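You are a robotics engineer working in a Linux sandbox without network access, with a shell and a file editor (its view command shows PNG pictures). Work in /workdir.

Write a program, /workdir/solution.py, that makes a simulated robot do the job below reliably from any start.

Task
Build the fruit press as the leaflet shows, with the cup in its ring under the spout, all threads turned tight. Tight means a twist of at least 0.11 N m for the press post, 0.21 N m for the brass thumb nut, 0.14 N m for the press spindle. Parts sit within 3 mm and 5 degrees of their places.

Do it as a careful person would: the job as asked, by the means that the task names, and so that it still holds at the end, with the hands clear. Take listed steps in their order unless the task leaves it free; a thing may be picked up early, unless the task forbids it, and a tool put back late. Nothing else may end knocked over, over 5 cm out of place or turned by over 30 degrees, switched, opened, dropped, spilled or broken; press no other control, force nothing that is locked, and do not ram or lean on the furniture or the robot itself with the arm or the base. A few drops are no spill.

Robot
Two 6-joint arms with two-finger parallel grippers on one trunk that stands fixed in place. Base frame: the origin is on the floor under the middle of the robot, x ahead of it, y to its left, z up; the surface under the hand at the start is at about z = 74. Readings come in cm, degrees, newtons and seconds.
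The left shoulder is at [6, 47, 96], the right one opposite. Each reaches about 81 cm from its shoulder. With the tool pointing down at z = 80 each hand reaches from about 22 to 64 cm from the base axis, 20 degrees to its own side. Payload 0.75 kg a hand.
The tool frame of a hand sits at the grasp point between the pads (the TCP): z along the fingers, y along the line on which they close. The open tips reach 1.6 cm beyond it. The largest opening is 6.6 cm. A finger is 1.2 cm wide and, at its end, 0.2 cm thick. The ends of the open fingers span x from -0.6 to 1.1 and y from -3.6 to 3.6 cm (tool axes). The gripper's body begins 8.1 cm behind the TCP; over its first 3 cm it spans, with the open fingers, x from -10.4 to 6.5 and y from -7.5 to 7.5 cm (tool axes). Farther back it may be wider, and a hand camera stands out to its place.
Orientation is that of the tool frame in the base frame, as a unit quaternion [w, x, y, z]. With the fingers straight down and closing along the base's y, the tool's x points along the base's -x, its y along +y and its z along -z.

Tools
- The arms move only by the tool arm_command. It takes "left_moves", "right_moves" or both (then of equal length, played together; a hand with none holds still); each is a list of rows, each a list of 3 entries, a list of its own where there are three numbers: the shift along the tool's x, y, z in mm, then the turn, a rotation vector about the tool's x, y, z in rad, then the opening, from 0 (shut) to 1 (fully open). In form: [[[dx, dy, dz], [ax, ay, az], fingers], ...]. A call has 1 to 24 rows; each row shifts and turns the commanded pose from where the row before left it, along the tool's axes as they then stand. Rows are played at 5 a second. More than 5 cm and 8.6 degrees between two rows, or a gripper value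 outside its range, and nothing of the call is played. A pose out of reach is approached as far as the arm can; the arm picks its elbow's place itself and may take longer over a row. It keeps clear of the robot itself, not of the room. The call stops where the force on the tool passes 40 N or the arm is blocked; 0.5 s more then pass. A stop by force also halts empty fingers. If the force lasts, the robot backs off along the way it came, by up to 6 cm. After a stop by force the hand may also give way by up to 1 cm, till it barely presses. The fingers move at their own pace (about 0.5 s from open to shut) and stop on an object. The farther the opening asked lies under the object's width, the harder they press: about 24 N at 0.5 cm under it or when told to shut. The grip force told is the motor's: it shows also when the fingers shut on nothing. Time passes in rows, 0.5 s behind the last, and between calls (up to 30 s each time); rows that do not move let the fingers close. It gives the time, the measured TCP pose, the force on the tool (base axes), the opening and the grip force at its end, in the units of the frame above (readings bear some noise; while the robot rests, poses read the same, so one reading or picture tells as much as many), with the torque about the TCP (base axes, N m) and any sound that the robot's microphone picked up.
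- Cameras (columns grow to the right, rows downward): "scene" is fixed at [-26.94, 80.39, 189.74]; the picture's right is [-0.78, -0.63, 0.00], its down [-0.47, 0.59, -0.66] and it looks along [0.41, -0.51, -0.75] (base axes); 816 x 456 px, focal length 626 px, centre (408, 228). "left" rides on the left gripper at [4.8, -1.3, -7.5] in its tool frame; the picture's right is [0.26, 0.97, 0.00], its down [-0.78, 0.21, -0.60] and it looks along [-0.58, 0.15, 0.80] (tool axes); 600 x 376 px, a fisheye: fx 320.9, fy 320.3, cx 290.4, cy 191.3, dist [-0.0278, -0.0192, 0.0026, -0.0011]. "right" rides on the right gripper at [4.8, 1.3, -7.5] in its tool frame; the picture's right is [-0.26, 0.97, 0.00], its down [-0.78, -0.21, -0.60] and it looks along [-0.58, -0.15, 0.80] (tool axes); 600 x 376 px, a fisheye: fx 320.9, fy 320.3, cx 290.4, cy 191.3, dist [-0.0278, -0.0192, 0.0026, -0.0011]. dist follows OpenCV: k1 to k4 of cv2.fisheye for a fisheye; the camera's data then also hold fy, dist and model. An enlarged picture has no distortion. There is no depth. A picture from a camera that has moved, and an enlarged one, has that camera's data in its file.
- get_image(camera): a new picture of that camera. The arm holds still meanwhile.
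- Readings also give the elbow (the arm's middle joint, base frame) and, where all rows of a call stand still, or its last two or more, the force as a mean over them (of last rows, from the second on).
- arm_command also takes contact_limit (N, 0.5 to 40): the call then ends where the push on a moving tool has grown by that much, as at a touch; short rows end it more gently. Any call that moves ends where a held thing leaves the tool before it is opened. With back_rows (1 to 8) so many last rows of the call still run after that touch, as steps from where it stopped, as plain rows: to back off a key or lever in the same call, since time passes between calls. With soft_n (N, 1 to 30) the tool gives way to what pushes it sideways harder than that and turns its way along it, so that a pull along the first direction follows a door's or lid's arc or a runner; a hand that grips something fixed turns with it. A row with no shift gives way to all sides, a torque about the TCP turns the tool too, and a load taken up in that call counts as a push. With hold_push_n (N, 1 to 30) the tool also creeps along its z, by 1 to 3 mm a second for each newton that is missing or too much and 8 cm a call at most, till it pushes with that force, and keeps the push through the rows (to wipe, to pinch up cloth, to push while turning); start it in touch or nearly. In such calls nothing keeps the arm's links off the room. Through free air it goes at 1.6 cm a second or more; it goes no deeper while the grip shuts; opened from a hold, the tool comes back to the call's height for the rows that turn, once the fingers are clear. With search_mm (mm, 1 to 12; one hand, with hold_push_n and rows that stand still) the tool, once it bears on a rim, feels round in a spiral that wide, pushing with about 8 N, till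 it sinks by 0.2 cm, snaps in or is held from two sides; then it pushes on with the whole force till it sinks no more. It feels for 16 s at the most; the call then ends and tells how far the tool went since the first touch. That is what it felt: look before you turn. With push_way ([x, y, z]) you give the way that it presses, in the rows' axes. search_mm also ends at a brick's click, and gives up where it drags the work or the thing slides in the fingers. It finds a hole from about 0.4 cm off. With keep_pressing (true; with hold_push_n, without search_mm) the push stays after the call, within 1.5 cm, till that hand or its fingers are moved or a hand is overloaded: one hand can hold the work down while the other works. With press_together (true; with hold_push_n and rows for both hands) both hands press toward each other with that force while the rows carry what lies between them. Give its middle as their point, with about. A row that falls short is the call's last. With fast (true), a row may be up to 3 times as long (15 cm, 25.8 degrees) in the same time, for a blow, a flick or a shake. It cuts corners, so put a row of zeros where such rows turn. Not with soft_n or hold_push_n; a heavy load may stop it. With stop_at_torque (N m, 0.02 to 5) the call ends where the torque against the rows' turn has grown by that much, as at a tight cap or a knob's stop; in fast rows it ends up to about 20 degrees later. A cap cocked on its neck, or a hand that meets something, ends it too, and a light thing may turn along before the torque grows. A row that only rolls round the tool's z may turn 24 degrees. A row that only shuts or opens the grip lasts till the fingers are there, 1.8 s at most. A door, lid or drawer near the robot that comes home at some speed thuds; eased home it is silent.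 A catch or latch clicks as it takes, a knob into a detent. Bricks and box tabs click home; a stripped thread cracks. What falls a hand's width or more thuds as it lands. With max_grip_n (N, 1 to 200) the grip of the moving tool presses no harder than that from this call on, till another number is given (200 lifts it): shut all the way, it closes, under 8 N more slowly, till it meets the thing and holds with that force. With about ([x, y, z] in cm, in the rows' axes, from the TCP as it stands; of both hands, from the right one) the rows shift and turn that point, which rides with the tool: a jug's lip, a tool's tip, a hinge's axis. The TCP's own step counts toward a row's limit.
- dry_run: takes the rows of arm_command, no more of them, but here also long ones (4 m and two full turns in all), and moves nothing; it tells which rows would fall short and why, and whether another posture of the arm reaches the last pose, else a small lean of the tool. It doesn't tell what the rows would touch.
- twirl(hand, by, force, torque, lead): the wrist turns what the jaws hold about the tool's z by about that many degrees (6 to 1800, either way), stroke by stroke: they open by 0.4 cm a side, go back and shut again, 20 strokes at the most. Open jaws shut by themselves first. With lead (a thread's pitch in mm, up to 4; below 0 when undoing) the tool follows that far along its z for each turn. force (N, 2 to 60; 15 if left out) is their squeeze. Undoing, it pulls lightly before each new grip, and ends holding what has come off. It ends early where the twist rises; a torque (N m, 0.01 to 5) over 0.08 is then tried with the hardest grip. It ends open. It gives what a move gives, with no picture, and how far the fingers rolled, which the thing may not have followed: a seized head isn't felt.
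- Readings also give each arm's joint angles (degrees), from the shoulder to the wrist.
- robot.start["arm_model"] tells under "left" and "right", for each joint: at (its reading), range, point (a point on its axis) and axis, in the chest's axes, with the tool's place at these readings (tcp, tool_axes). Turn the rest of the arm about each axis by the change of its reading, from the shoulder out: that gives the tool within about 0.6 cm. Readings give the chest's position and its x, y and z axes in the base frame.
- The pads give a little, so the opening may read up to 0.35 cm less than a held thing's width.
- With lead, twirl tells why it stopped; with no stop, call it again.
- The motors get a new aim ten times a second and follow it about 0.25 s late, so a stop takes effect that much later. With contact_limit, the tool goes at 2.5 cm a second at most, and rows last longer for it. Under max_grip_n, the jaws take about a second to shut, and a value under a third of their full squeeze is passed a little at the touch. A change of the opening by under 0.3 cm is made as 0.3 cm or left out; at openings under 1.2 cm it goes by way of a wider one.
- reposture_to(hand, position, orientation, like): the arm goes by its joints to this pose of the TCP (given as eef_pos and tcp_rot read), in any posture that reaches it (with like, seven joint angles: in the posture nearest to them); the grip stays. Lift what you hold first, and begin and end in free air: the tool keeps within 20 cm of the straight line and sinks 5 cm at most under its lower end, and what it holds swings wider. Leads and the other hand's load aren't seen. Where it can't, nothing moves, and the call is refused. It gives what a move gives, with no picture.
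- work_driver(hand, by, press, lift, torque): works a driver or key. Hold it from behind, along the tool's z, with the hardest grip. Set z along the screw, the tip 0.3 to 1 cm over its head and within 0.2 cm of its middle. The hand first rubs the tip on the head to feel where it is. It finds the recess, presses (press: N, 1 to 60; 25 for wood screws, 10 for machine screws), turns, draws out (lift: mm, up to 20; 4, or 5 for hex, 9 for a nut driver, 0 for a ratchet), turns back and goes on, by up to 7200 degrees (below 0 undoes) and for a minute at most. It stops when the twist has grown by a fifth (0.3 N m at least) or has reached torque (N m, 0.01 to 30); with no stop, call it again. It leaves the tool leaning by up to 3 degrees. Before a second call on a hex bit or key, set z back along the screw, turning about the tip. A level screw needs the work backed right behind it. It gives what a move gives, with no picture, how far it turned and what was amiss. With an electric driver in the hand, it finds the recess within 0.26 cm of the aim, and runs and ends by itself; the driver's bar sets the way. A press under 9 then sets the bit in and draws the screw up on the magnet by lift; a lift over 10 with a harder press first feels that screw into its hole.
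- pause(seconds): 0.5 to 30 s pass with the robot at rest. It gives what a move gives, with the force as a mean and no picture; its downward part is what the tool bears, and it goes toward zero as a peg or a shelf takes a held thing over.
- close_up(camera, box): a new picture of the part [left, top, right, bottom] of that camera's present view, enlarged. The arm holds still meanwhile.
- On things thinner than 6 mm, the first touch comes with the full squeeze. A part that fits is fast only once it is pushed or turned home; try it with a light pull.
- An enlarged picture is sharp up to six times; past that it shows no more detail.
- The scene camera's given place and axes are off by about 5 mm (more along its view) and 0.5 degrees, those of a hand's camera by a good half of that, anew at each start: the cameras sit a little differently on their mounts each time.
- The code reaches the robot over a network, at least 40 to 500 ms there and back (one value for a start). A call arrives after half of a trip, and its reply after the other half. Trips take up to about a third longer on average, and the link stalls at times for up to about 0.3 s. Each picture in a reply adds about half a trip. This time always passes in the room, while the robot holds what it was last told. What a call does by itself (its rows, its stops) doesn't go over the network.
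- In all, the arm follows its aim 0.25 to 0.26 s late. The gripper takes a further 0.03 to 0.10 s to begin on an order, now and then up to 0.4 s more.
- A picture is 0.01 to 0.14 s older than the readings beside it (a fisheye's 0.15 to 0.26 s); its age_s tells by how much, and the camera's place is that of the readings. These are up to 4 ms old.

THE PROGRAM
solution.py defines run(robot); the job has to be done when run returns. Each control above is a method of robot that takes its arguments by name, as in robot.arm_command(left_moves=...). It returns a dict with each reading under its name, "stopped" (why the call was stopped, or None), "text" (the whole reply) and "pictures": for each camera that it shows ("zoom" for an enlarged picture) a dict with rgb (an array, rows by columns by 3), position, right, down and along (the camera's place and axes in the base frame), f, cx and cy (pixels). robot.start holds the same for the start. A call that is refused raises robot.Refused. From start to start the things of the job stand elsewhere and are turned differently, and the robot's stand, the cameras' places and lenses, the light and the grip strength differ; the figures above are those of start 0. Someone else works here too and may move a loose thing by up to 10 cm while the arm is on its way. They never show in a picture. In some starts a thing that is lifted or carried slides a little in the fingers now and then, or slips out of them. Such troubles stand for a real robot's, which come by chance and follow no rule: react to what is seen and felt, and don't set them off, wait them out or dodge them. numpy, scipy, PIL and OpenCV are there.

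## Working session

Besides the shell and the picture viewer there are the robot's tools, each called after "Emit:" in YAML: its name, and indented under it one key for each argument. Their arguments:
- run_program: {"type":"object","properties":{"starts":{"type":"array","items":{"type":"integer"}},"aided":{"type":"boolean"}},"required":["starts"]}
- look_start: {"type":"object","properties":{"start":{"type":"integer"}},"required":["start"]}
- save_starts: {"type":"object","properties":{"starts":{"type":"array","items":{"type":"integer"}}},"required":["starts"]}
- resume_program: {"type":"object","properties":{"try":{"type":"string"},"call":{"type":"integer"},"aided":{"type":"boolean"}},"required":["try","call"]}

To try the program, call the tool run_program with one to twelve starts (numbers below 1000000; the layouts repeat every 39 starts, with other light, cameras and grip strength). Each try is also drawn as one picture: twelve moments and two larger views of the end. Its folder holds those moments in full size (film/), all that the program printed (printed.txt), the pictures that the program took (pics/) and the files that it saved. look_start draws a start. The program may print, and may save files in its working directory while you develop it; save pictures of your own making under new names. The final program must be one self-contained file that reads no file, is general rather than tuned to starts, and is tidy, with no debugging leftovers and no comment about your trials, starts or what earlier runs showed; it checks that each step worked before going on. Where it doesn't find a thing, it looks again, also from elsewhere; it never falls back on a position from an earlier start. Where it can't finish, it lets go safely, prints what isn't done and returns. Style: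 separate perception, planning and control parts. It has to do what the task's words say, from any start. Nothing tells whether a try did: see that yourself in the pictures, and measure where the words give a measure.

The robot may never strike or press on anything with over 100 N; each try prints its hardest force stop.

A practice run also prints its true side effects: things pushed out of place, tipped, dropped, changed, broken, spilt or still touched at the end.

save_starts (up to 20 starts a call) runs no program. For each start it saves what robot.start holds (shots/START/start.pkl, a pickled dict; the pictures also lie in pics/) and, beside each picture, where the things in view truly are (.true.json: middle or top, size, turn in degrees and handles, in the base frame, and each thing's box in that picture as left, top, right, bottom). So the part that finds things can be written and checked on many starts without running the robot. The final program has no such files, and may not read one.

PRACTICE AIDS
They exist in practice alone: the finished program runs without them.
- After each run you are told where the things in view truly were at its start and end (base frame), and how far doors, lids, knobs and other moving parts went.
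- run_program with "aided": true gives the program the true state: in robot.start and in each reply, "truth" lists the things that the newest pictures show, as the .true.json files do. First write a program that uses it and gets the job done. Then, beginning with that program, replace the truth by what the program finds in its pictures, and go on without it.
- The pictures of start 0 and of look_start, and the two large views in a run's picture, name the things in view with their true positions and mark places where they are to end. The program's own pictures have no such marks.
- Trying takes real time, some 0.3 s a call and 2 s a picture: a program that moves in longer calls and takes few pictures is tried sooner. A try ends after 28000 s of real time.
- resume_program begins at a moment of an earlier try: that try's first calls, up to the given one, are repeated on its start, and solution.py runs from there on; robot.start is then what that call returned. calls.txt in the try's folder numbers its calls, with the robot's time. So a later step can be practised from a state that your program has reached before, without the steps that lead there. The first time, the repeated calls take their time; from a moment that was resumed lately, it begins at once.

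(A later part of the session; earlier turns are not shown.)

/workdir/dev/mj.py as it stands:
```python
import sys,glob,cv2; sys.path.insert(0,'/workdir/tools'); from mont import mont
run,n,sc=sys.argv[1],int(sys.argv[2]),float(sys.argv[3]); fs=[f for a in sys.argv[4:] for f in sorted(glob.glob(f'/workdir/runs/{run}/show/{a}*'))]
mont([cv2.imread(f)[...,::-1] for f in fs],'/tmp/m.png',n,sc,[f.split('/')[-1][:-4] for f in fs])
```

```bash
cd /workdir; sed -n 520,590p runs/046_start248/notes.txt | cut -c1-230; ls runs/046_start248/show | grep "^0\(709\|79\|83\)"
```

```text
[692] lifted rise=[ 0.09 -0.14  2.78] force=[ 0.5 -0.5 -2.3]
[692] seat left nut cost=0.07 seat=0
[692] side view merit=15.77 stay=False sight=[ -6.46 -21.05   9.92] across=0.66
[696] anchor left support=0.62 seen=150 err=[ 0.05 -0.    0.   -0.01 -0.03 -0.21]
[697] anchor right support=0.79 seen=56 err=[ 0.03  0.04  0.01 -0.   -0.05  0.07]
[697] measure nut 1 left support=0.70 seen=57 err=[-0.15  0.09  0.17  0.06  1.44 -0.01]
[697] measure nut 1 right support=0.70 seen=57 err=[-0.15  0.09  0.17  0.06  1.44 -0.01]
[698] approach 0 off=0.23 miss=[ 0.03 -0.22  0.17] force=[ 6.5 -3.6  0.8]
[699] approach 1 off=0.27 miss=[0.12 0.24 0.45] force=[ 6.  -3.5  1.7]
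[700] approach 2 off=0.03 miss=[-0.01  0.02 -0.03] force=[ 0.6 -0.1  1.7]
[701] pushed goal=-0.50 lag=0.00 at=[-0.05 -0.03 -0.01 -0.08  0.17 -0.03] force=[ 5.1 -3.4  2.4]
[702] anchor left support=0.61 seen=105 err=[ 0.02  0.02 -0.02  0.02 -0.04  0.11]
[703] anchor right support=0.70 seen=40 err=[ 0.02 -0.    0.02 -0.02 -0.04  0.07]
[703] measure nut 1 left support=0.88 seen=59 err=[ 0.06  0.05  0.03  0.3   0.08 -0.01]
[703] measure nut 1 right support=0.88 seen=59 err=[ 0.06  0.05  0.03  0.3   0.08 -0.01]
[703] on stud off=[0.01 0.01 0.01] lean=0.34
[707] side view merit=13.93 stay=True sight=[ -6.44 -20.86  11.14] across=0.64
[708] anchor left support=0.66 seen=174 err=[ 0.02  0.03 -0.03  0.1  -0.05  0.04]
[709] anchor right support=0.69 seen=41 err=[-0.01  0.02  0.02  0.   -0.    0.07]
[709] measure nut 1 left support=0.90 seen=89 err=[ 0.02  0.01 -0.    0.07  0.24  0.  ]
[709] measure nut 1 right support=0.90 seen=89 err=[ 0.02  0.01 -0.    0.07  0.24  0.  ]
[709] placed nut 1 off=[ 0.02  0.01 -0.    0.07  0.24  0.  ] at=[ 0.02 10.81 20.53] yaw=-0.09
[709] sweep left tilt=40 span=145.00
[716] stroke turned=145.00 width=2.92 twist=[0.08] off=[-0.16  0.02 -0.12] true=None
[721] stroke turned=145.00 width=2.88 twist=[0.09] off=[0.1  0.05 0.12] true=None
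[726] stroke turned=145.00 width=2.83 twist=[0.05] off=[0.1  0.07 0.04] true=None
[731] stroke turned=145.00 width=2.85 twist=[0.09] off=[0.08 0.02 0.08] true=None
[736] stroke turned=145.00 width=2.88 twist=[0.11] off=[-0.04  0.01 -0.  ] true=None
[741] stroke turned=145.00 width=2.92 twist=[0.06] off=[-0.01  0.03 -0.  ] true=None
[746] stroke turned=145.00 width=2.92 twist=[0.08] off=[0.05 0.07 0.06] true=None
[751] stroke turned=145.00 width=2.88 twist=[0.05] off=[-0.05  0.    0.03] true=None
[756] stroke turned=145.00 width=2.83 twist=[0.08] off=[-0.17  0.01  0.05] true=None
[761] stroke turned=145.00 width=2.85 twist=[0.09] off=[ 0.03 -0.01 -0.03] true=None
[766] stroke turned=145.00 width=2.88 twist=[0.1] off=[ 0.04  0.   -0.  ] true=None
[771] stroke turned=145.00 width=2.92 twist=[0.08] off=[-0.06  0.02 -0.05] true=None
[776] stroke turned=145.00 width=2.90 twist=[0.1] off=[ 0.02  0.03 -0.06] true=None
[781] stroke turned=145.00 width=2.88 twist=[0.07] off=[-0.02  0.07 -0.04] true=None
[785] stroke turned=60.00 width=2.83 twist=[0.02] off=[-0.03  0.01 -0.03] true=None
[788] side view merit=-23.93 stay=False sight=[ -8.61 -28.06  13.23] across=0.50
[790] anchor left support=0.75 seen=30 err=[ 0.02  0.06  0.03  0.02 -0.07  0.05]
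[791] anchor right support=0.72 seen=55 err=[-0.05 -0.02 -0.12 -0.13  0.07  0.02]
[791] measure nut 1 left support=0.84 seen=93 err=[ 0.04  0.01 -0.01 -0.1   0.1  -0.  ]
[791] measure nut 1 right support=0.84 seen=93 err=[ 0.04  0.01 -0.01 -0.1   0.1  -0.  ]
[791] placed nut 1 off=[ 0.04  0.01 -0.01 -0.1   0.1  -0.  ] at=[ 0.04 10.81 19.79] yaw=-0.00
[795] stroke turned=35.00 width=2.83 twist=[0.09] off=[0.25 0.   0.14] true=None
[798] stroke turned=35.00 width=2.85 twist=[0.22] off=[-0.03  0.02 -0.02] true=None
[801] stroke turned=35.00 width=2.90 twist=[0.23] off=[ 0.01  0.01 -0.  ] true=None
[804] stroke turned=35.00 width=2.90 twist=[0.25] off=[-0.07  0.03  0.03] true=None
[807] stroke turned=35.00 width=2.90 twist=[0.19] off=[0.01 0.01 0.03] true=None
[810] stroke turned=35.00 width=2.90 twist=[0.22] off=[-0.03  0.01  0.05] true=None
[813] stroke turned=35.00 width=2.90 twist=[0.21] off=[-0.04  0.03 -0.01] true=None
[816] stroke turned=35.00 width=2.92 twist=[0.2] off=[-0.01  0.    0.04] true=None
[819] stroke turned=35.00 width=2.90 twist=[0.24] off=[0.01 0.01 0.07] true=None
[822] stroke turned=35.00 width=2.92 twist=[0.24] off=[0.05 0.03 0.03] true=None
[831] stroke turned=35.00 width=2.92 twist=[0.24 0.12 0.29 0.46 0.4  0.33 0.24] off=[0.06 0.   0.1 ] true=None
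[835] side view merit=-12.69 stay=True sight=[ -8.32 -27.75  13.23] across=0.50
[836] anchor left support=0.69 seen=34 err=[-0.1   0.16  0.05  0.02  0.01  0.22]
[837] anchor right support=0.64 seen=56 err=[-0.08  0.17  0.01  0.01  0.04  0.24]
[837] measure nut 1 left support=0.60 seen=82 err=[ 0.23  0.18 -0.06 -0.17 -0.29 -0.  ]
[837] measure nut 1 right support=0.60 seen=82 err=[ 0.23  0.18 -0.06 -0.17 -0.29 -0.  ]
[837] placed nut 1 off=[ 0.23  0.18 -0.06 -0.17 -0.29 -0.  ] at=[ 0.23 10.98 19.66] yaw=0.00
[837] side view merit=-36.67 stay=True sight=[ -8.32 -27.76  13.22] across=0.50
[838] anchor left support=0.68 seen=33 err=[-0.12  0.17  0.01  0.05  0.01  0.18]
[839] anchor right support=0.67 seen=56 err=[-0.09  0.16 -0.    0.01  0.07  0.23]
[839] measure nut 1 left support=0.62 seen=82 err=[ 0.21  0.2  -0.08  0.27 -0.11  0.  ]
[839] measure nut 1 right support=0.62 seen=82 err=[ 0.21  0.2  -0.08  0.27 -0.11  0.  ]
[839] placed nut 1 off=[ 0.21  0.2  -0.08  0.27 -0.11  0.  ] at=[ 0.21 11.   19.64] yaw=-0.00
[839] trouble the nut 1 does not sit in its place 
[839] pick nut 1 left cost=0.88 gap=0.55 width=3.00 at=[-0.03  0.    1.14] tilt=19.82
[841] locate nut 1 support=0.91 colour=1 seen=41 err=[-0.2  -0.28  0.05 -0.38  0.15 -0.  ]
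[843] approach 0 off=0.07 miss=[-0.06 -0.    0.03] force=[-0.1 -1.2  1.1]
0709_anchor_right.jpg
0709_measure_nut1_left.jpg
0709_measure_nut1_right.jpg
0790_anchor_left.jpg
0791_anchor_right.jpg
0791_measure_nut1_left.jpg
0791_measure_nut1_right.jpg
0836_anchor_left.jpg
0837_anchor_right.jpg
0837_measure_nut1_left.jpg
0837_measure_nut1_right.jpg
0838_anchor_left.jpg
0839_anchor_right.jpg
0839_measure_nut1_left.jpg
0839_measure_nut1_right.jpg
```

```bash
cd /workdir; export OMP_NUM_THREADS=1 OPENBLAS_NUM_THREADS=1; python dev/mj.py 046_start248 3 0.9 0790 0791_anchor 0836 0837
```

```text
(no output)
```

View /tmp/m.png

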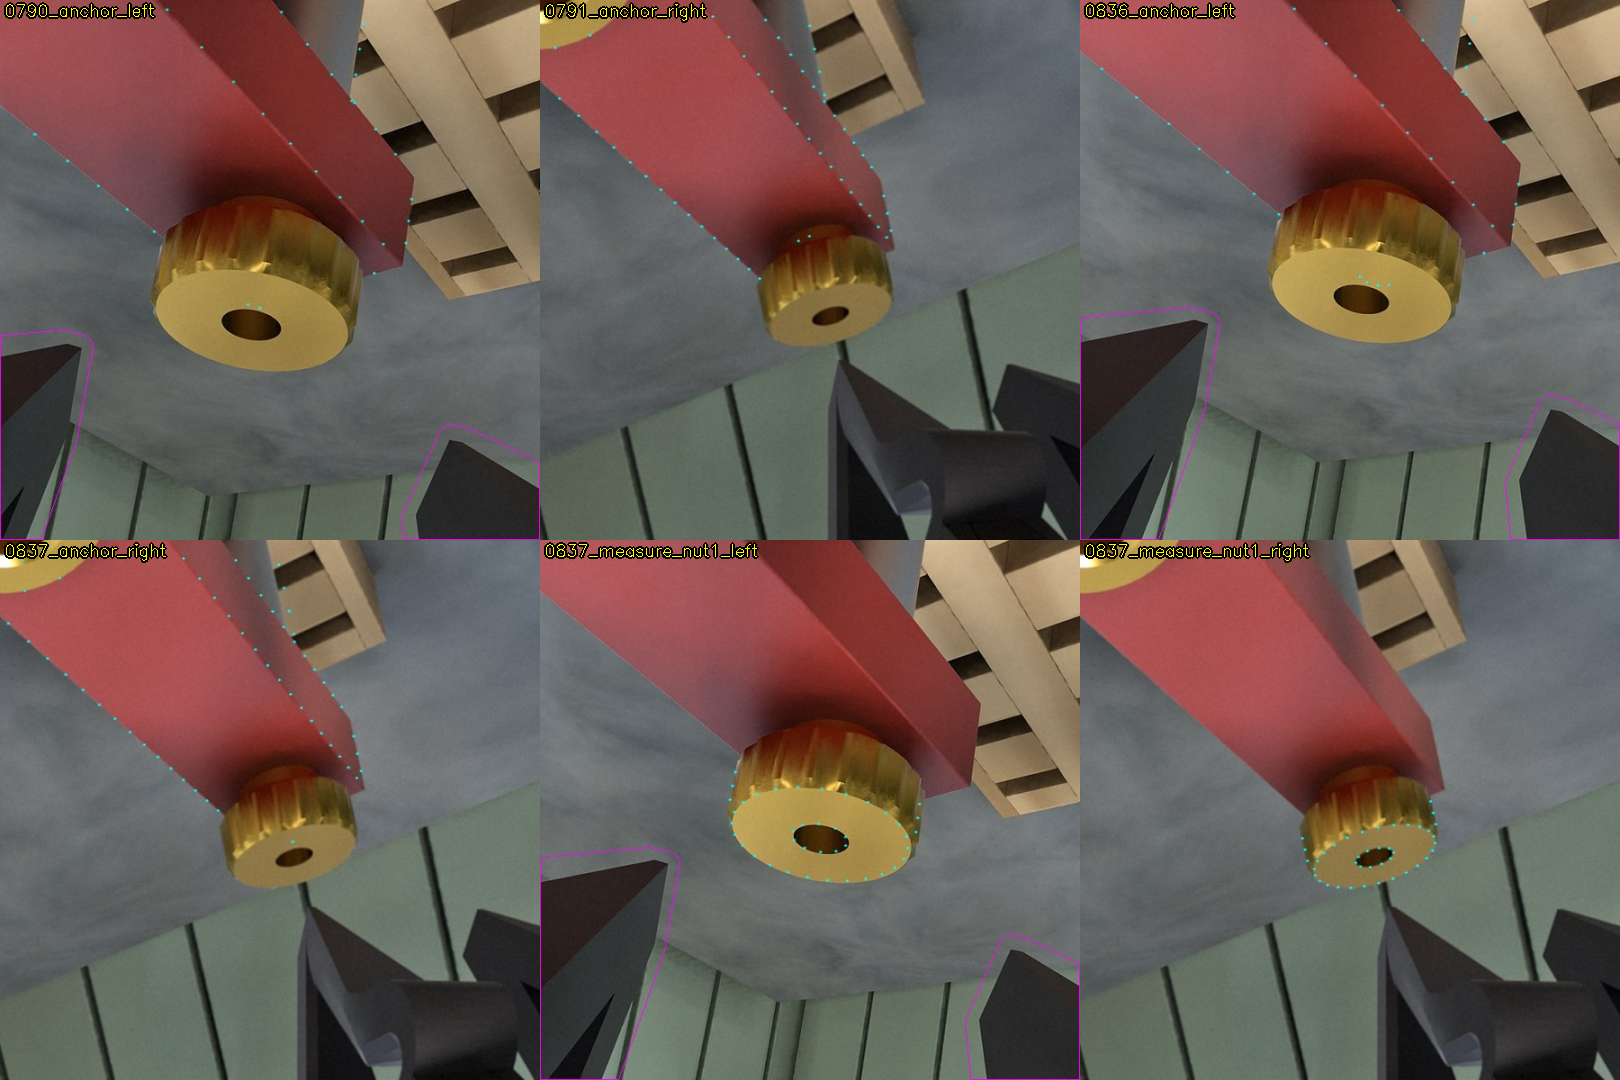

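```bash
cd /workdir; grep -n "post" runs/046_start245/notes.txt | grep -v "measure\|search" | head -60 | cut -c1-220; grep -n "lifted" runs/046_start245/notes.txt | sed -n 13,32p | cut -c1-200
```

```text
347:[374] pick post 1 left cost=1.71 gap=0.55 width=1.80 at=[ 0.   0.  10.3] tilt=59.91
348:[377] locate post rack support=0.80 colour=1 seen=263 err=[ 0.02 -0.06 -0.02 -0.03 -0.02 -0.01]
349:[377] locate post 1 support=0.86 colour=1 seen=80 err=[ 0.02 -0.   -0.   -0.01 -0.08 -0.  ]
352:[381] closed post 1 width=1.73 wanted=1.80 error=[ 0.03 -0.09  0.    0.25  0.09  0.23] grip=33.50
356:[392] trouble the post 1 binds in its seat 
357:[392] pick post 1 left cost=1.69 gap=0.55 width=1.80 at=[ 0.   0.  10.3] tilt=59.86
358:[394] locate post 1 support=0.88 colour=1 seen=79 err=[-0.28  0.11  0.05  0.24  0.14  0.  ]
361:[398] closed post 1 width=1.71 wanted=1.80 error=[-0.07  0.02  0.05  0.   -0.01 -0.17] grip=33.30
365:[409] trouble the post 1 binds in its seat 
366:[409] pick post 1 left cost=1.81 gap=0.55 width=1.80 at=[ 0.   0.  10.3] tilt=59.97
367:[412] locate post 1 support=0.83 colour=1 seen=80 err=[-0.48 -0.14 -0.17  0.31 -0.13  0.  ]
369:[415] closed post 1 width=1.71 wanted=1.80 error=[ 0.12  0.06 -0.04  0.24  0.02 -0.08] grip=32.90
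373:[426] trouble the post 1 binds in its seat 
374:[426] pick post 1 left cost=1.72 gap=0.55 width=1.80 at=[ 0.   0.  10.3] tilt=60.11
375:[429] locate post 1 support=0.82 colour=1 seen=80 err=[ 0.15  0.07 -0.03  0.22  0.02  0.  ]
377:[432] closed post 1 width=1.71 wanted=1.80 error=[-0.09 -0.08 -0.03 -0.08  0.07  0.2 ] grip=32.80
381:[443] trouble the post 1 binds in its seat 
382:[443] pick post 1 left cost=1.87 gap=0.55 width=1.80 at=[ 0.   0.  10.3] tilt=60.83
383:[445] locate post 1 support=0.81 colour=1 seen=79 err=[-0.08 -0.02 -0.29  0.39 -0.59 -0.  ]
385:[448] closed post 1 width=1.71 wanted=1.80 error=[-0.06 -0.04 -0.02 -0.12  0.35  0.01] grip=33.20
388:[452] seat left post cost=0.61 seat=0
409:[470] placed post 1 off=[-0.   -0.01 -0.01 -0.18  0.12 -0.  ] at=[-0.   10.79  7.47] yaw=-0.22
424:[518] placed post 1 off=[ 0.01 -0.    0.04 -0.01 -0.09  0.  ] at=[ 0.01 10.8   7.1 ] yaw=0.00
440:[561] placed post 1 off=[-0.02 -0.01  0.09 -0.   -0.17  0.  ] at=[-0.02 10.79  7.08] yaw=0.00
441:[561] DONE leftpost 
442:[561] pick post 2 right cost=0.32 gap=0.55 width=1.80 at=[ 0.   0.  10.3] tilt=29.93
443:[563] locate post rack support=0.80 colour=1 seen=150 err=[-0.41 -0.94 -0.03  0.24 -0.21 -4.69]
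444:[563] locate post 2 support=0.89 colour=1 seen=79 err=[ 0.01 -0.    0.01 -0.05 -0.01 -0.  ]
446:[566] closed post 2 width=1.71 wanted=1.80 error=[-0.06 -0.05 -0.09  0.05 -0.04 -0.06] grip=33.20
448:[567] seat right post cost=0.16 seat=0
467:[582] placed post 2 off=[-0.    0.01  0.01  0.15 -0.08 -0.  ] at=[ -0.   -10.79   7.49] yaw=-0.33
485:[625] placed post 2 off=[ 0.01 -0.    0.01  0.13 -0.02 -0.  ] at=[  0.01 -10.8    7.07] yaw=-0.00
502:[674] placed post 2 off=[-0.    0.   -0.    0.16  0.02  0.  ] at=[ -0.   -10.8    6.98] yaw=0.00
503:[674] DONE rightpost 
534:[712] locate post rack support=0.59 colour=1 seen=73 err=[-0.19 -0.06 -0.09 -0.06  0.12 -0.25]
627:[883] locate post rack support=0.85 colour=1 seen=89 err=[0.14 0.02 0.07 0.05 0.14 0.08]
353:[382] lifted rise=[-0.34 -0.05  0.15] force=[ 4.9 -9.4 -9.2]
354:[385] lifted rise=[-0.17 -0.11  0.65] force=[  6.1 -12.4  -9.6]
355:[388] lifted rise=[-0.23 -0.01  0.81] force=[  4.9 -11.2  -7.9]
362:[399] lifted rise=[-0.16 -0.04  0.41] force=[ 4.6 -8.2 -7.9]
363:[402] lifted rise=[-0.08  0.14  0.37] force=[  7.  -12.9  -8.8]
364:[405] lifted rise=[-0.1   0.16  0.45] force=[  7.  -14.5  -9. ]
370:[416] lifted rise=[ 0.01 -0.    0.68] force=[ 6.2 -5.9 -7.8]
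371:[419] lifted rise=[0.13 0.11 0.56] force=[ 10.3 -10.4  -8.2]
372:[422] lifted rise=[0.07 0.12 0.74] force=[ 8.8 -9.  -7. ]
378:[433] lifted rise=[-0.15  0.07  0.1 ] force=[  7.9  -8.7 -10.3]
379:[436] lifted rise=[-0.03  0.11  0.19] force=[ 11.1 -12.   -9.2]
380:[439] lifted rise=[0.06 0.09 0.63] force=[ 10.4 -10.8  -9.3]
386:[449] lifted rise=[-0.03  0.01  0.41] force=[ 6.2 -7.1 -8.6]
387:[452] lifted rise=[ 0.24 -0.02  3.07] force=[ 5.4 -6.  -5.1]
447:[567] lifted rise=[-0.08 -0.1   2.73] force=[ 0.4  1.2 -4.4]
508:[680] lifted rise=[0.04 0.09 2.85] force=[-0.4  0.  -5.9]
546:[735] lifted rise=[0.01 0.02 2.81] force=[ 0.2  0.5 -2.5]
563:[774] lifted rise=[0.11 0.04 2.77] force=[ 0.1 -2.5 -3.3]
631:[887] lifted rise=[-0.03 -0.03  2.73] force=[ 0.2 -0.5 -4.1]
698:[1016] lifted rise=[-0.34  0.16  2.62] force=[ 2.3 -0.5 -4.6]
```

```bash
cd /workdir; cat src/g_control.py
```

```text
# ======================================================================================================================
# Control
# ======================================================================================================================

# The torque (N cm) that bends each joint by a degree: under a light load, and in a hard push.
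JOINT_STIFFNESS = np.array([140, 140, 140, 17.5, 17.5, 17.5])
PUSH_STIFFNESS = np.array([120, 400, 400, 110, 200, 17.5])


def tool_reading(reply, hand):
    w, *axis = reply[hand + "_tcp_rot"]
    return from_twist([*reply[hand + "_eef_pos"], *(np.array(axis) / norm(axis) * 2 * math.atan2(norm(axis), w))])


def joint_reading(reply, hand):
    """The joint readings, sharpened with the finer reading of the tool's pose."""
    joints = np.delete(reply[hand + "_joint angles"], 2).astype(float)
    weights = np.array([1 / 0.01] * 3 + [1 / 0.002] * 3)
    rates = DRAWN[hand].jacobian(joints) * weights[:, None]
    error = to_twist(inv(DRAWN[hand].tool(joints)) @ tool_reading(reply, hand)) * weights
    return joints + np.linalg.solve(rates.T @ rates + np.eye(6) / 0.1 ** 2, rates.T @ error)


def usual_trail(hand, joints, load=0.0):
    """By how much the joints trail their commands when falling (first row) and rising, through friction, the arm's
    weight and that of a load (N)."""
    tools = DRAWN[hand].tool(joints + np.degrees(0.001) * np.eye(7, 6, -1))
    own, outer = ((heights[1:] - heights[0]) / 0.001 for heights in ((tools @ shift(z=z))[:, 2, 3] for z in (-10, 1)))
    friction = [0.16, 0.05, 0.31, 0.18, 0.18, 0.2] + np.abs(own) * [0, 0.015, 0.005, 0.009, 0, 0]
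    return own * [0, 0.0224, 0.0141, 0.052, 0.03, 0] + load * outer / JOINT_STIFFNESS + np.outer([-1, 1], friction)


def resampled(path, stations, marks):
    return np.stack([np.interp(marks, stations, angles) for angles in path.T], 1)


class Slipped(Stuck):
    """A load has left the fingers, last seen at some pose."""

    def __init__(self, part, frame):
        super().__init__(f"the {part.name} has left the fingers")
        self.part, self.frame = part, frame


class Arm:
    """Moves one arm along joint paths.

    Friction makes each joint trail its command, so the command leads it by what it has trailed in that direction."""

    JUMP = np.array([0.13, 0.2, 0.25, 0.45, 0.33, 0.4])
    ROW_GRAIN = np.array([0.01] * 3 + [0.0001] * 3)

    def __init__(self, robot, chain, arms):
        self.robot, self.chain, self.hand, self.arms = robot, chain, chain.hand, arms
        self.extra_trail, self.rising = np.zeros((2, 6)), np.zeros(6, int)
        self.opening = self.sent_opening = FULL_OPENING
        self.load = self.in_tool = self.load_width = self.stopped = None
        self.in_step, self.bias = False, np.eye(4)
        self.read(robot.start)
        self.sent = tool_reading(robot.start, self.hand)

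    def read(self, reply):
        self.joints, self.width = joint_reading(reply, self.hand), reply[self.hand + "_gripper_width"]
        self.force, self.torque = (np.array(reply[self.hand + key]) for key in ("_wrist_force", "_ft_torque"))

    def _take(self, reply):
        """Takes in the readings of both arms, since one that rests still creeps and may lose its load."""
        self.stopped = reply.get("stopped")
        for arm in self.arms.values():
            arm.read(reply)
        for arm in self.arms.values():
            if arm.load and arm.width < arm.load_width - 0.6:
                slipped, arm.load = Slipped(arm.load, arm.load_pose), None
                raise slipped

    @property
    def tool(self):
        return self.chain.tool(self.joints)

    @property
    def eye(self):
        return self.chain.camera(self.joints)[:3, 3]

    @property
    def solids(self):
        return self.chain.solids(self.joints, self.width)

    @property
    def load_pose(self):
        return self.tool @ self.in_tool

    @property
    def grip(self):
        return Grip(inv(self.in_tool), self.load_width, 0)

    @property
    def load_solids(self):
        return placed(self.load_pose, self.load.shape.solids) if self.load else []

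    def _trail(self, joints):
        return usual_trail(self.hand, joints, self.load.shape.weight if self.load else 0) + self.extra_trail

    def get_in_step(self):
        """Rows are steps from the robot's commanded pose, which is only known after it was given in full."""
        command = self.joints + self._trail(self.joints).mean(0)
        tool = DRAWN[self.hand].tool(command)
        try:
            reply = self.robot.reposture_to(hand=self.hand, position=tool[:3, 3].tolist(), orientation=quaternion_of(tool),
                                            like=np.insert(command, 2, 0).tolist())
        except self.robot.Refused:
            return
        self.sent, self.in_step = tool, True
        self._take(reply)

    def _play(self, commands, **options):
        """Sends commanded joint angles as rows, after one that waits for the fingers if their opening is new."""
        sent, rows = self.sent, []
        for tool in [sent] * (self.opening != self.sent_opening) + list(DRAWN[self.hand].tool(commands)):
            far, turned = gap_between(sent, tool)
            for pieces in range(1 + int(max(far / 4.9, turned / 8.5)), 0, -1):
                step = np.round(to_twist(inv(sent) @ tool) / pieces / self.ROW_GRAIN) * self.ROW_GRAIN
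                sent = sent @ from_twist(step)
                rows.append(([(10 * step[:3]).tolist(), step[3:].tolist(), min(1.0, self.opening / FULL_OPENING)], sent))
        for first in range(0, len(rows), 24):
            moves, ends = zip(*rows[first:first + 24])
            reply = self.robot.arm_command(**{self.hand + "_moves": list(moves)}, **options)
            self.sent, self.sent_opening = ends[-1], self.opening
            fell_short = "out of reach" in reply["text"]
            if reply.get("stopped") or fell_short:
                self.sent, self.in_step = tool_reading(reply, self.hand), False
            self._take(reply)
            if self.stopped:
                return
            if fell_short:
                note("fell short")
                self.get_in_step()
                return

    @property
    def _command(self):
        command = DRAWN[self.hand].joints_for(self.sent)
        return self.joints if np.isnan(command).any() else self.joints + wrapped(command - self.joints)

    def _commands(self, postures):
        """The commands that bring the joints to each posture in turn."""
        commands, reached = [self._command], self.joints.copy()
        for goal in postures:
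            going = np.abs(goal - reached) > 0.15 * self.JUMP
            self.rising[going], reached[going] = (goal > reached)[going], goal[going]
            commands.append(np.where(going, reached + self._trail(reached)[self.rising, range(6)], commands[-1]))
        return np.array(commands[1:])

    def _learn(self, before):
        """Takes note of how far the joints trail after a move through free air."""
        surprise = self._command - self.joints - self._trail(self.joints)[self.rising, range(6)]
        slid = (2 * self.rising - 1) * (self.joints - before) > 0.8 * self.JUMP
        self.extra_trail[self.rising, range(6)] += 0.1 * surprise.clip(-1, 1) * slid

    def follow(self, path, pace=1.0, free=True, **options):
        """Runs along a joint path, starting and ending gently. Tells whether it got to the end."""
        pieces = 1 + int(np.abs(np.diff(path, axis=0)).max() / 6)
        path = resampled(path, np.arange(len(path)), np.linspace(0, len(path) - 1, (len(path) - 1) * pieces + 1))
        far, turned = gap_between(*(self.chain.tool(part) for part in (path[:-1], path[1:])))
        run = np.r_[0, np.cumsum(np.max([far / 3.2, turned / 6.2, np.abs(np.diff(path, axis=0)).max(1) / 9], 0))] / pace
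        legs = max(1, math.ceil(run[-1] / 19))
        ramp = np.ones(1)
        while ramp.sum() < run[-1] / legs:
            ramp = np.minimum(1, 0.3 * np.minimum(np.arange(len(ramp) + 1), np.arange(len(ramp), -1, -1)) + 0.3)
        for leg in range(legs):
            marks = (leg + np.cumsum(ramp) / ramp.sum()) * run[-1] / legs
            before = self.joints
            self._play(self._commands(resampled(path, run, marks)), **options)
            if self.stopped:
                return False
            if free and self.in_step:
                self._learn(before)
        return True

    def _postures(self, tools):
        postures = self.chain.joints_for(tools)
        if not joint_room(postures).min() > -4 or np.abs(np.diff([self.joints, *postures], axis=0)).max() > 90:
            raise Stuck(f"the way is out of the {self.hand} arm's reach")
        return postures

    def trace(self, tools, pace=0.4, free=True, **options):
        """Takes the tool through a series of poses."""
        return self.follow(np.vstack([self.joints, self._postures(tools)]), pace, free, **options)

    def line(self, goal, pace=0.4, free=True, **options):
        far, turned = gap_between(self.tool, goal)
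        return self.trace(between(self.tool, goal, np.linspace(0, 1, 2 + int(far + turned / 3))[1:]), pace, free, **options)

    def venture(self, tools, pace, free=True):
        """Takes the tool through a series of poses, as far as the joints allow."""
        path = np.vstack([self.joints, self.chain.joints_for(tools)])
        able = (joint_room(path) > min(0, joint_room(self.joints) - 0.5)) & (np.abs(path - self.joints).max(1) < 120)
        able = np.minimum.accumulate(able)
        if able.sum() > 1:
            self.follow(path[able], pace, free)

    def withdraw(self, distance, pace):
        """Draws the hand back along its fingers."""
        self.venture(self.tool @ shift(z=-np.linspace(0, distance, 11)[1:]), pace)

    def approach(self, goal, back, points, within, tries=6, loose=(0, 0, 0), sunk=np.inf):
        """Slides the tool to a goal from a shift back, till points that ride with it land within some distance of
        their places, not counting a loose direction, or have sunk so far against it. Tells how far off they are.

        A sticking joint cannot creep, so each correction takes a new run-up."""
        loose, aim = np.array(loose, float), goal
        for attempt in range(tries):
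            shares = [1, 1, 0.65, 0.3, 0] if attempt else [1, 0.65, 0.3, 0]
            self._play(self._commands(self._postures(pose(np.outer(shares, back)) @ aim)))
            short = loose @ (self.tool - goal)[:3, 3]
            landed = pose(-short * loose) @ self.tool
            misses = moved(landed, points) - moved(goal, points)
            off = norm(misses - np.outer(misses @ loose, loose), axis=1).max()
            note("approach", attempt, off=off, miss=(moved(self.tool, points) - moved(goal, points)).mean(0), force=self.force)
            if off < within or -short > sunk or self.stopped or attempt == tries - 1:
                break
            aim = aim @ from_twist(0.55 * to_twist(inv(landed) @ goal))
        self.bias = inv(goal) @ aim
        return off

    def relax(self):
        """Takes the push off whatever the tool leans on, leaving the joints where they are."""
        self._play((self.joints + self._trail(self.joints).mean(0))[None])

    def push(self, point, force, posture):
        """From a posture, leans on something with a point of the tool, with about some force, by bending the soft joints."""
        places = moved(self.chain.tool(posture + np.degrees(0.001) * np.eye(7, 6, -1)), point)
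        torques, trail = (places[1:] - places[0]) @ force / 0.001, self._trail(posture)
        command = posture + trail.mean(0) + np.ptp(trail, axis=0) / 2 * np.tanh(torques / JOINT_STIFFNESS / 0.3)
        self._play(np.linspace(self._command, command + torques / PUSH_STIFFNESS, 5)[1:])

    def open_to(self, opening, **options):
        self.opening, self.sent_opening = opening, None
        self._play(np.zeros((0, 6)), **options)
```

```bash
cd /workdir; cat > dev/t130.py <<'EOF'
import glob,re,collections
rows=[]
for f in sorted(glob.glob('runs/04[0-9]_start*/notes.txt')+glob.glob('runs/03[5-9]_start*/notes.txt')):
    cur=None
    for l in open(f):
        m=re.match(r'\[(\d+)\] pick (\w+)( \d+)? (\w+) cost=([\d.]+) gap=\S+ width=([\d.]+) at=\[(.*?)\] tilt=([\d.]+)',l)
        if m:
            cur=dict(run=f.split('/')[1],call=int(m[1]),part=m[2],hand=m[4],cost=float(m[5]),w=float(m[6]),at=m[7],tilt=float(m[8]),lifts=[]); rows.append(cur)
        m=re.match(r'\[(\d+)\] lifted rise=\[(.*?)\] force=\[(.*?)\]',l)
        if m and cur: cur['lifts'].append((float(m[2].split()[2]),m[3]))
c=collections.Counter((r['part'],len(r['lifts'])) for r in rows)
print(sorted(c.items()))
for r in rows:
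    if len(r['lifts'])>1: print(r['run'],r['call'],r['part'],r['hand'],r['cost'],r['w'],r['at'],r['tilt'],[x[0] for x in r['lifts']])
print(collections.Counter((int(r['tilt']+5)//10*10,r['at'].split()[-1][:3],len(r['lifts'])>1) for r in rows if r['part']=='post' and r['lifts']))
EOF
python dev/t130.py
```

```text
[(('cup', 0), 15), (('cup', 1), 93), (('hoop', 0), 5), (('hoop', 1), 102), (('nut', 0), 10), (('nut', 1), 138), (('nut', 2), 1), (('nut', 3), 1), (('post', 0), 1), (('post', 1), 139), (('post', 2), 2), (('post', 3), 4), (('ram', 0), 5), (('ram', 1), 72), (('spindle', 0), 1), (('spindle', 1), 65), (('stave', 0), 2), (('stave', 1), 709), (('yoke', 0), 25), (('yoke', 1), 94)]
045_start206 351 post left 1.62 1.8  0.   0.  10.3 59.83 [1.1, 3.13]
046_start245 374 post left 1.71 1.8  0.   0.  10.3 59.91 [0.15, 0.65, 0.81]
046_start245 392 post left 1.69 1.8  0.   0.  10.3 59.86 [0.41, 0.37, 0.45]
046_start245 409 post left 1.81 1.8  0.   0.  10.3 59.97 [0.68, 0.56, 0.74]
046_start245 426 post left 1.72 1.8  0.   0.  10.3 60.11 [0.1, 0.19, 0.63]
046_start245 443 post left 1.87 1.8  0.   0.  10.3 60.83 [0.41, 3.07]
046_start248 839 nut left 0.88 3.0 -0.03  0.    1.14 19.82 [0.55, 0.71]
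046_start248 905 nut left 0.13 3.0 0.03 0.   1.14 18.43 [0.26, 0.35, 0.4]
Counter({(40, '10.', False): 39, (30, '10.', False): 26, (20, '10.', False): 25, (10, '10.', False): 22, (50, '10.', False): 14, (0, '10.', False): 11, (60, '10.', True): 6, (60, '10.', False): 1, (70, '10.', False): 1})
```

```bash
cd /workdir; cat src/f_planning.py | sed -n 1,300p
```

```text
# ======================================================================================================================
# Planning: free paths, viewpoints and grasps
# ======================================================================================================================

TAKING_GAP, SWEEP_GAP, RELEASE_GAP, LIFT = 0.55, 0.5, 0.3, 2.8
HANDOVER_COST, RELAY_COST, AWKWARD = 3.0, 9.0, 7.0


class Stuck(Exception):
    """A step cannot be done the way it was tried."""


class Space:
    """The room that one arm has among some solids, with some openings and perhaps a load (solids in the tool's frame)."""

    OWN = Solids([PLATFORM])

    def __init__(self, chain, solids, opening=FULL_OPENING, load=()):
        self.chain, self.solids, self.body = chain, Solids(solids), body_balls(chain.hand) + [0, 0, 0, 0.2]
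        self.groups = [*map(finger_balls, np.atleast_1d(opening)), self.body]
        self.groups += [balls_in(load)] if load else []

    def clearance(self, joints, enough=3.0):
        """How far the arm keeps from everything in each posture; far below zero where it cannot take the posture.

        The robot goes by its drawing when it keeps a hand off its own platform."""
        result = np.full(len(joints), -9.0)
        able = joint_room(joints) > -3
        if able.any():
            elbow, wrist, tool = self.chain.frames(joints[able])
            links = np.concatenate([moved(frame, np.outer(np.linspace(*ends, 6), UP))
                                    for frame, ends in ((elbow, (-20, 0)), (wrist, (-25, -3)))], 1)
            sets = [(moved(tool, balls[:, :3]), balls[:, 3]) for balls in self.groups] + [(links, 3.5)]
            drawn = moved(DRAWN[self.chain.hand].tool(joints[able]), self.body[:, :3]), self.body[:, 3]
            result[able] = np.min([self.solids.clearance(*balls, enough) for balls in sets] + [self.OWN.clearance(*drawn, enough)], 0)
        return result

    def route(self, start, goal, margin=2.5, upright=None, keep=0.85):
        """A joint path that keeps the margin, or near its ends some share of the room that they have; or None.

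        On the way an axis of the tool may have to stay about upright."""
        ends = np.array([start, goal])
        places, rooms = self.chain.tool(ends)[:, :3, 3], self.clearance(ends, margin)

        def leans(path):
            return np.zeros(len(path)) if upright is None else np.arccos((self.chain.tool(path)[:, 2, :3] @ upright).clip(-1, 1))

        def free(path):
            away = norm(self.chain.tool(path)[:, None, :3, 3] - places, axis=2)
            needed = np.minimum((rooms - (1 - keep) * np.abs(rooms) - 0.1 + 0.18 * keep * away).min(1), margin - 0.1)
            return (self.clearance(path, margin) >= needed) & (leans(path) < leans(ends).max() + 0.35)

        def leg(first, second):
            return np.linspace(first, second, 2 + int(np.abs((second - first) * [1, 1, 1, 0.4, 0.4, 0.25]).max() / 1.2))

        if free(leg(start, goal)).all():
            return leg(start, goal)
        random = np.random.default_rng(0)
        lifted = [self.chain.joints_for(shift(z=rise) @ tool @ shift(z=-back))
                  for tool in self.chain.tool(ends) for rise, back in ((4, 0), (9, 0), (0, 5), (7, 5), (15, 8))]
        blends = [start + (goal - start) * share for share in (0, 0.3, 0.7, 1)]
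        raised = [q + [0, -back, -up, 0, 0, 0] for q in blends for back, up in ((12, -5), (25, -8), (40, -15), (15, 15))]
        loose = start + (goal - start) * random.random((40, 1)) + random.normal([0, -25, 5, 0, 0, 0], 18, (40, 6))
        nodes = np.vstack([lifted, raised, loose])
        if upright is not None:
            tools = self.chain.tool(np.vstack([np.linspace(start, goal, 7)[1:-1], raised, loose[:20]]))
            nodes = np.vstack([nodes, self.chain.joints_for(np.array([righted(tool, upright) for tool in tools]))])
        nodes = nodes[joint_room(nodes) > 0]
        nodes = np.vstack([ends, nodes[free(nodes)]])
        lengths = norm((nodes[:, None] - nodes) * [1, 1, 0.8, 0.3, 0.4, 0.3], axis=2) + 6
        checked = {}
        while len(checked) < 250:
            order = shortest_way(lengths)
            if not order:
                break
            for pair in zip(order, order[1:]):
                if pair not in checked:
                    checked[pair] = free(leg(*nodes[list(pair)])).all()
                if not checked[pair]:
                    lengths[pair] = lengths[pair[::-1]] = np.inf
                    break
            else:
                return np.vstack([leg(nodes[i], nodes[j]) for i, j in zip(order, order[1:])])
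        return None


def righted(tool, axis):
    """A tool pose, turned about its TCP by as little as it takes for an axis of the tool to point up."""
    across = np.cross(axis, tool[2, :3])
    return tool @ from_twist([0, 0, 0, *(across / (norm(across) + 1e-9) * math.atan2(norm(across), axis @ tool[2, :3]))])


def shortest_way(lengths):
    """The nodes on the shortest way from node 0 to node 1."""
    costs, before = lengths[0].copy(), np.zeros(len(lengths), int)
    for _ in range(5):
        through = costs[:, None] + lengths
        before = np.where(through.min(0) < costs, through.argmin(0), before)
        costs = np.minimum(costs, through.min(0))
    order = [1] if np.isfinite(costs[1]) else []
    while order and order[0] != 0:
        order.insert(0, int(before[order[0]]))
    return order


def viewpoints(space, target, distances, margin=3.0):
    """Postures in which the hand's camera has a point in clear view beyond the fingers, and their distances."""
    swing, tilt, roll, distance = grid(np.arange(-75, 76, 25), np.arange(0, 61, 12), np.arange(-150, 151, 30), distances)
    tools = pointing((0, 0, 0), space.chain.bearing_to(target) + swing, tilt, roll)
    sight = np.array([-0.1, 0.05 * space.chain.side, 1.0])
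    tools[:, :3, 3] = target - np.einsum("nij,nj->ni", tools[:, :3, :3], space.chain.mount[:3, 3] + np.outer(distance, sight))
    joints = space.chain.joints_for(tools)
    able = np.flatnonzero(joint_room(joints) > 3)
    able = able[space.clearance(joints[able], margin) >= margin]
    return joints[able], distance[able]


def side_view(space, present, points, hiders, other_eye, across, avoid=()):
    """A posture from which a hand's camera sees some points well: from another side than another eye does, as nearly
    as may be along a line across, and not from the places to avoid."""
    target, hiders = points.mean(0), Solids(hiders)
    postures = np.vstack([present, viewpoints(space, target, (24, 32), 5.0)[0]])
    cameras = space.chain.camera(postures)
    sights, other = cameras[:, :3, 3] - target, (other_eye - target) / norm(other_eye - target)
    ways = sights / norm(sights, axis=1, keepdims=True)
    merits = 40 * norm(np.cross(ways, other), axis=1).clip(None, 0.85) + 30 * np.abs(ways @ across).clip(None, 0.65)
    merits -= 0.7 * norm(sights, axis=1) + 0.08 * np.abs(postures - present).max(1)
    for place in avoid:
        merits -= 2 * (12 - norm(cameras[:, :3, 3] - place, axis=1)).clip(0)
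    ahead = moved(inv(cameras[0]), target)
    in_view = ahead[2] > 15 and abs(ahead[0]) < 0.55 * ahead[2] and -0.95 < ahead[1] / ahead[2] < -0.1
    merits[0] += 8 if in_view and space.clearance(present[None], 4.0)[0] >= 4 else -np.inf
    best = np.argsort(-merits)[:120]
    merits = merits[best] - [50 * hiders.hide(camera[:3, 3], points).mean() for camera in cameras[best]]
    note("side view", merit=merits.max(), stay=best[merits.argmax()] == 0, sight=sights[best[merits.argmax()]], across=abs(ways[best[merits.argmax()]] @ across))
    return postures[best[merits.argmax()]] if np.isfinite(merits.max()) else None


def way_up(chain, joints, height):
    """A joint path that takes the fingers straight up, swinging them out only as far as the arm's reach asks."""
    tool, path = chain.tool(joints), [joints]
    bearing, tilt = chain.bearing_to(tool[:3, 3]), 0
    for z in np.arange(tool[2, 3] + 1, height + 1):
        for tilt in np.arange(tilt, 90, 1.0):
            swung = turn("z", bearing) @ turn("y", -tilt) @ turn("z", -bearing) @ tool
            posture = chain.joints_for(pose((*tool[:2, 3], z), swung[:3, :3]))
            if posture[2] > 35 and posture[4] < 118:
                path.append(posture)
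                break


def parking(hand):
    return DRAWN[hand].joints_for(pointing((30, 41 * SIDES[hand], 118), -14 * SIDES[hand], 10))


def posture_cost(joints):
    """Grows as a joint nears an end of its range or the arm straightens; endless where no room is left to correct."""
    room = joint_room(joints)
    cost = ((13 - room).clip(0) / 6) ** 2 + ((48 - joints[..., 2]).clip(0) / 14) ** 2
    return np.where(room < 1, np.inf, cost + np.where(room < 3, 3 * (4.5 - room), 0))


def opening_for(width, gap):
    return min(FULL_OPENING, width + 2 * gap)


def grip_costs(chain, solids, grips, frames, away, gaps):
    """The cost of each grip on a part in each of some poses: the hand, with some gaps at its pads, comes and goes
    along its fingers, the part along a shift that leads away."""
    tools = frames @ np.array([grip.tool for grip in grips])[:, None]
    widths, costs = (np.array([grip[k] for grip in grips])[:, None] for k in (1, 2))
    postures = [chain.joints_for(tools @ shift(z=-back)) for back in (0, 2, 5)]
    ends = [postures[0], postures[2], chain.joints_for(pose(away) @ tools)]
    costs = costs + np.max([posture_cost(joints) for joints in ends], 0) + 1.2 * (1 + tools[..., 2, 2])
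    costs[np.ptp(ends, axis=0).max(-1) > 60] = np.inf
    for width in np.unique(widths):
        space, clear = Space(chain, solids, [opening_for(width, gap) for gap in gaps]), np.full(costs.shape, 0.6)
        for joints in postures:
            chosen = np.isfinite(costs) & (widths == width) & (clear > -0.1)
            clear[chosen] = np.minimum(clear[chosen], space.clearance(joints[chosen], 0.6))
        costs += np.where(clear > -0.1, ((0.6 - clear) / 0.4) ** 2 + 100 * (0.05 - clear).clip(0), np.inf)
    return costs


def other_hand(hand):
    return "left" if hand == "right" else "right"


def putting_costs(chain, solids, shape, grips, target):
    """The cost of each grip for each seat of a target and each way round that the part fits there.

    No joint may have to swing round while the part is led into its thread."""
    tools, costs = np.array([grip.tool for grip in grips])[:, None], []
    for seat, cost in zip(target.seats, target.costs):
        stages = [seat @ turn("z", -angle) @ shape.symmetries for angle in np.unique(np.linspace(0, target.lead_in, 4))]
        swing = np.ptp([chain.joints_for(frames @ tools) for frames in stages], axis=0).max(-1)
        worst = np.max([grip_costs(chain, solids, grips, frames, target.way_out(seat), (0, RELEASE_GAP)) for frames in stages], 0)
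        costs.append(np.where(swing < 120, cost + worst, np.inf))
    return np.stack(costs, 1)


def meeting(giver, taker, held, shape, costs, solids):
    """Where one hand, holding a part, can give it to the other, whose grips have some costs.

    Gives the cost of that, the giver's joints and the taker's grip, or None."""
    offers = []
    in_the_way = Solids(placed(held.tool, hand_solids(held.width, 2 * RELEASE_GAP))
                        + placed(held.tool @ shift(z=-3), hand_solids(held.width + 2 * RELEASE_GAP)))
    for k in np.argsort(costs)[:min(60, np.isfinite(costs).sum())]:
        grip = shape.grips[k]
        balls, tools = np.vstack([finger_balls(opening_for(grip.width, TAKING_GAP)), body_balls(taker.hand)]), shape.symmetries @ grip.tool
        room = np.min([in_the_way.clearance(moved(tools @ shift(z=-back), balls[:, :3]), balls[:, 3], 1.5) for back in (0, 3)], 0)
        offers += [Grip(tool, grip.width, costs[k] + 1.5 - free) for tool, free in zip(tools, room) if free > 0.3]
    offers = sorted(offers, key=lambda grip: grip.cost)[:150]
    x, y, z, swing, tilt, roll = grid((29, 37), (-9, 0, 9), (106,), (-45, -20, 0, 20, 45), (5, 20, 35, 50, 65), (-75, -45, -20, 0, 20, 45, 75))
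    tools = pointing(np.c_[x, y, z], swing - 60 * giver.side, tilt, roll)
    postures = giver.joints_for(tools)
    ease = posture_cost(postures) + posture_cost(giver.joints_for(tools @ shift(z=-5)))
    postures, frames, ease = postures[ease < 2], tools[ease < 2] @ inv(held.tool), ease[ease < 2]
    if not offers:
        return None
    takes = frames @ np.array([grip.tool for grip in offers])[:, None]
    totals = np.array([grip.cost for grip in offers])[:, None] + ease + 3 * (1 - np.abs(frames[:, 2, 2]))
    totals += np.maximum(posture_cost(taker.joints_for(takes)), posture_cost(taker.joints_for(takes @ shift(z=-5))))
    for offer, place in zip(*np.unravel_index(np.argsort(totals, axis=None)[:min(40, np.isfinite(totals).sum())], totals.shape)):
        giving = Space(giver, solids, held.width, placed(inv(held.tool), shape.solids))
        taking = Space(taker, solids + giver.solids(postures[place], held.width)[:2])
        if min(giving.clearance(postures[place][None]), taking.clearance(taker.joints_for(takes[offer, place])[None])) > 2:
            return totals[offer, place], postures[place], offers[offer]
    return None


Way = namedtuple("Way", "part frames gap cost")
Pick = namedtuple("Pick", "cost hand part variant grip gap")


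def ways_to_take(part):
    """The poses, for each grip and each way round, that a part has once the fingers have shut on it: as it stands,
    tipped by them, or, if it lies on its side, slewed about the place between them."""
    shape, tools = part.shape, np.array([grip.tool for grip in part.shape.grips])[:, None]
    frames = np.tile(part.pose @ shape.symmetries, (len(tools), 1, 1, 1))
    ways = [Way(part, frames, TAKING_GAP, 0)] + [Way(part, frames @ lean, TAKING_GAP, 1) for lean in shape.leans]
    pads = moved(frames @ tools, (PAD_MIDDLE, 0, 1.0))
    for slew in (*both(10), *both(20), *both(28)) if lean_of(part.pose) > 45 else ():
        ways.append(Way(part, pose(pads) @ turn("z", slew) @ pose(-pads) @ frames, TAKING_GAP + abs(slew) / 70, abs(slew) / 7))
    return ways


def plan_pick(world, parts, target, foreseen=()):
    """The hand, the part out of some alike and the grip with which a target is best served: straight, by way of the
    other hand, or else by setting the part down for a new grip. The hand also keeps off some foreseen solids."""
    shape, target, picks, takes, puts = parts[0].shape, target.within(world.press), [], {}, {}
    ways, chains = [way for part in parts for way in ways_to_take(part)], world.calibration.chains
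    for hand, chain in chains.items():
        takes[hand] = np.hstack([way.cost + grip_costs(chain, [*world.obstacles([way.part]), *foreseen], shape.grips,
                                                       way.frames, LIFT * UP, (0, way.gap)) for way in ways])
        puts[hand] = putting_costs(chain, world.obstacles(parts), shape, shape.grips, target).min((1, 2))
        puts[hand][puts[hand] > AWKWARD - 1] = np.inf

    def pick(hand, k, cost):
        way, turned = divmod(takes[hand][k].argmin(), len(shape.symmetries))
        part, frames, gap, _ = ways[way]
        return Pick(cost + takes[hand][k].min(), hand, part, inv(part.pose) @ frames[k, turned], shape.grips[k], gap)

    for hand in SIDES:
        k = (takes[hand].min(1) + puts[hand]).argmin()
        picks += [pick(hand, k, puts[hand][k]), pick(hand, takes[hand].min(1).argmin(), RELAY_COST)]
    for hand in SIDES:
        ease = takes[hand].min(1)
        for k in np.argsort(ease + np.random.default_rng(0).random(len(ease)))[:8]:
            if ease[k] + HANDOVER_COST + puts[other_hand(hand)].min() < min(pick.cost for pick in picks):
                met = meeting(chains[hand], chains[other_hand(hand)], shape.grips[k], shape, puts[other_hand(hand)], world.obstacles(parts))
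                picks += [pick(hand, k, HANDOVER_COST + met[0])] if met else []
    return min(picks, key=lambda pick: pick.cost)


def barred_later(world, part, target):
    """Whether a part will be much harder to take once the steps before its own are done."""
    before = itertools.takewhile(lambda step: step[1] is not target, STEPS)
    built = [solid for shape, earlier in before for solid in placed(world.press @ earlier.home, shape.solids)]
    return plan_pick(world, [part], target, built).cost > plan_pick(world, [part], target).cost + 2


def free_rests(world, part, near):
    """Spot by spot, from near a place on, the poses in which a part can rest on the board's front corners or on the
    bench, where a tall one keeps away from the edge."""
    shape, solids, balls = part.shape, Solids(world.obstacles([part])), balls_in(part.shape.solids)
    ways = (turn("z", np.arange(0, 360, 15))[:, None] @ shape.stance @ shape.symmetries[::len(shape.symmetries) // 2]).reshape(-1, 4, 4)
    spots = world.press @ np.concatenate([standing(-12, both(8.5), BOARD_TOP), standing(*grid(range(-18, 28, 4), range(-56, 57, 4), 0))])
    for spot in spots[np.argsort(norm(spots[:, :3, 3] - near, axis=1))]:
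        frames = spot @ ways
        corners = moved(inv(world.press) @ frames, shape.corners)
        borne = corners[..., 0].min(1) > 0.5 * corners[..., 2].max() - 21 if spot[2, 3] < TABLE + 0.5 else np.ptp(corners[..., :2], axis=1).max(1) < 6.5
        frames = frames[borne & (solids.clearance(moved(shift(z=1.3) @ frames, balls[:, :3]), balls[:, 3], 1.2) > 1.0)]
        if len(frames):
            yield frames


def plan_rest(world, chain, part, grip, target):
```

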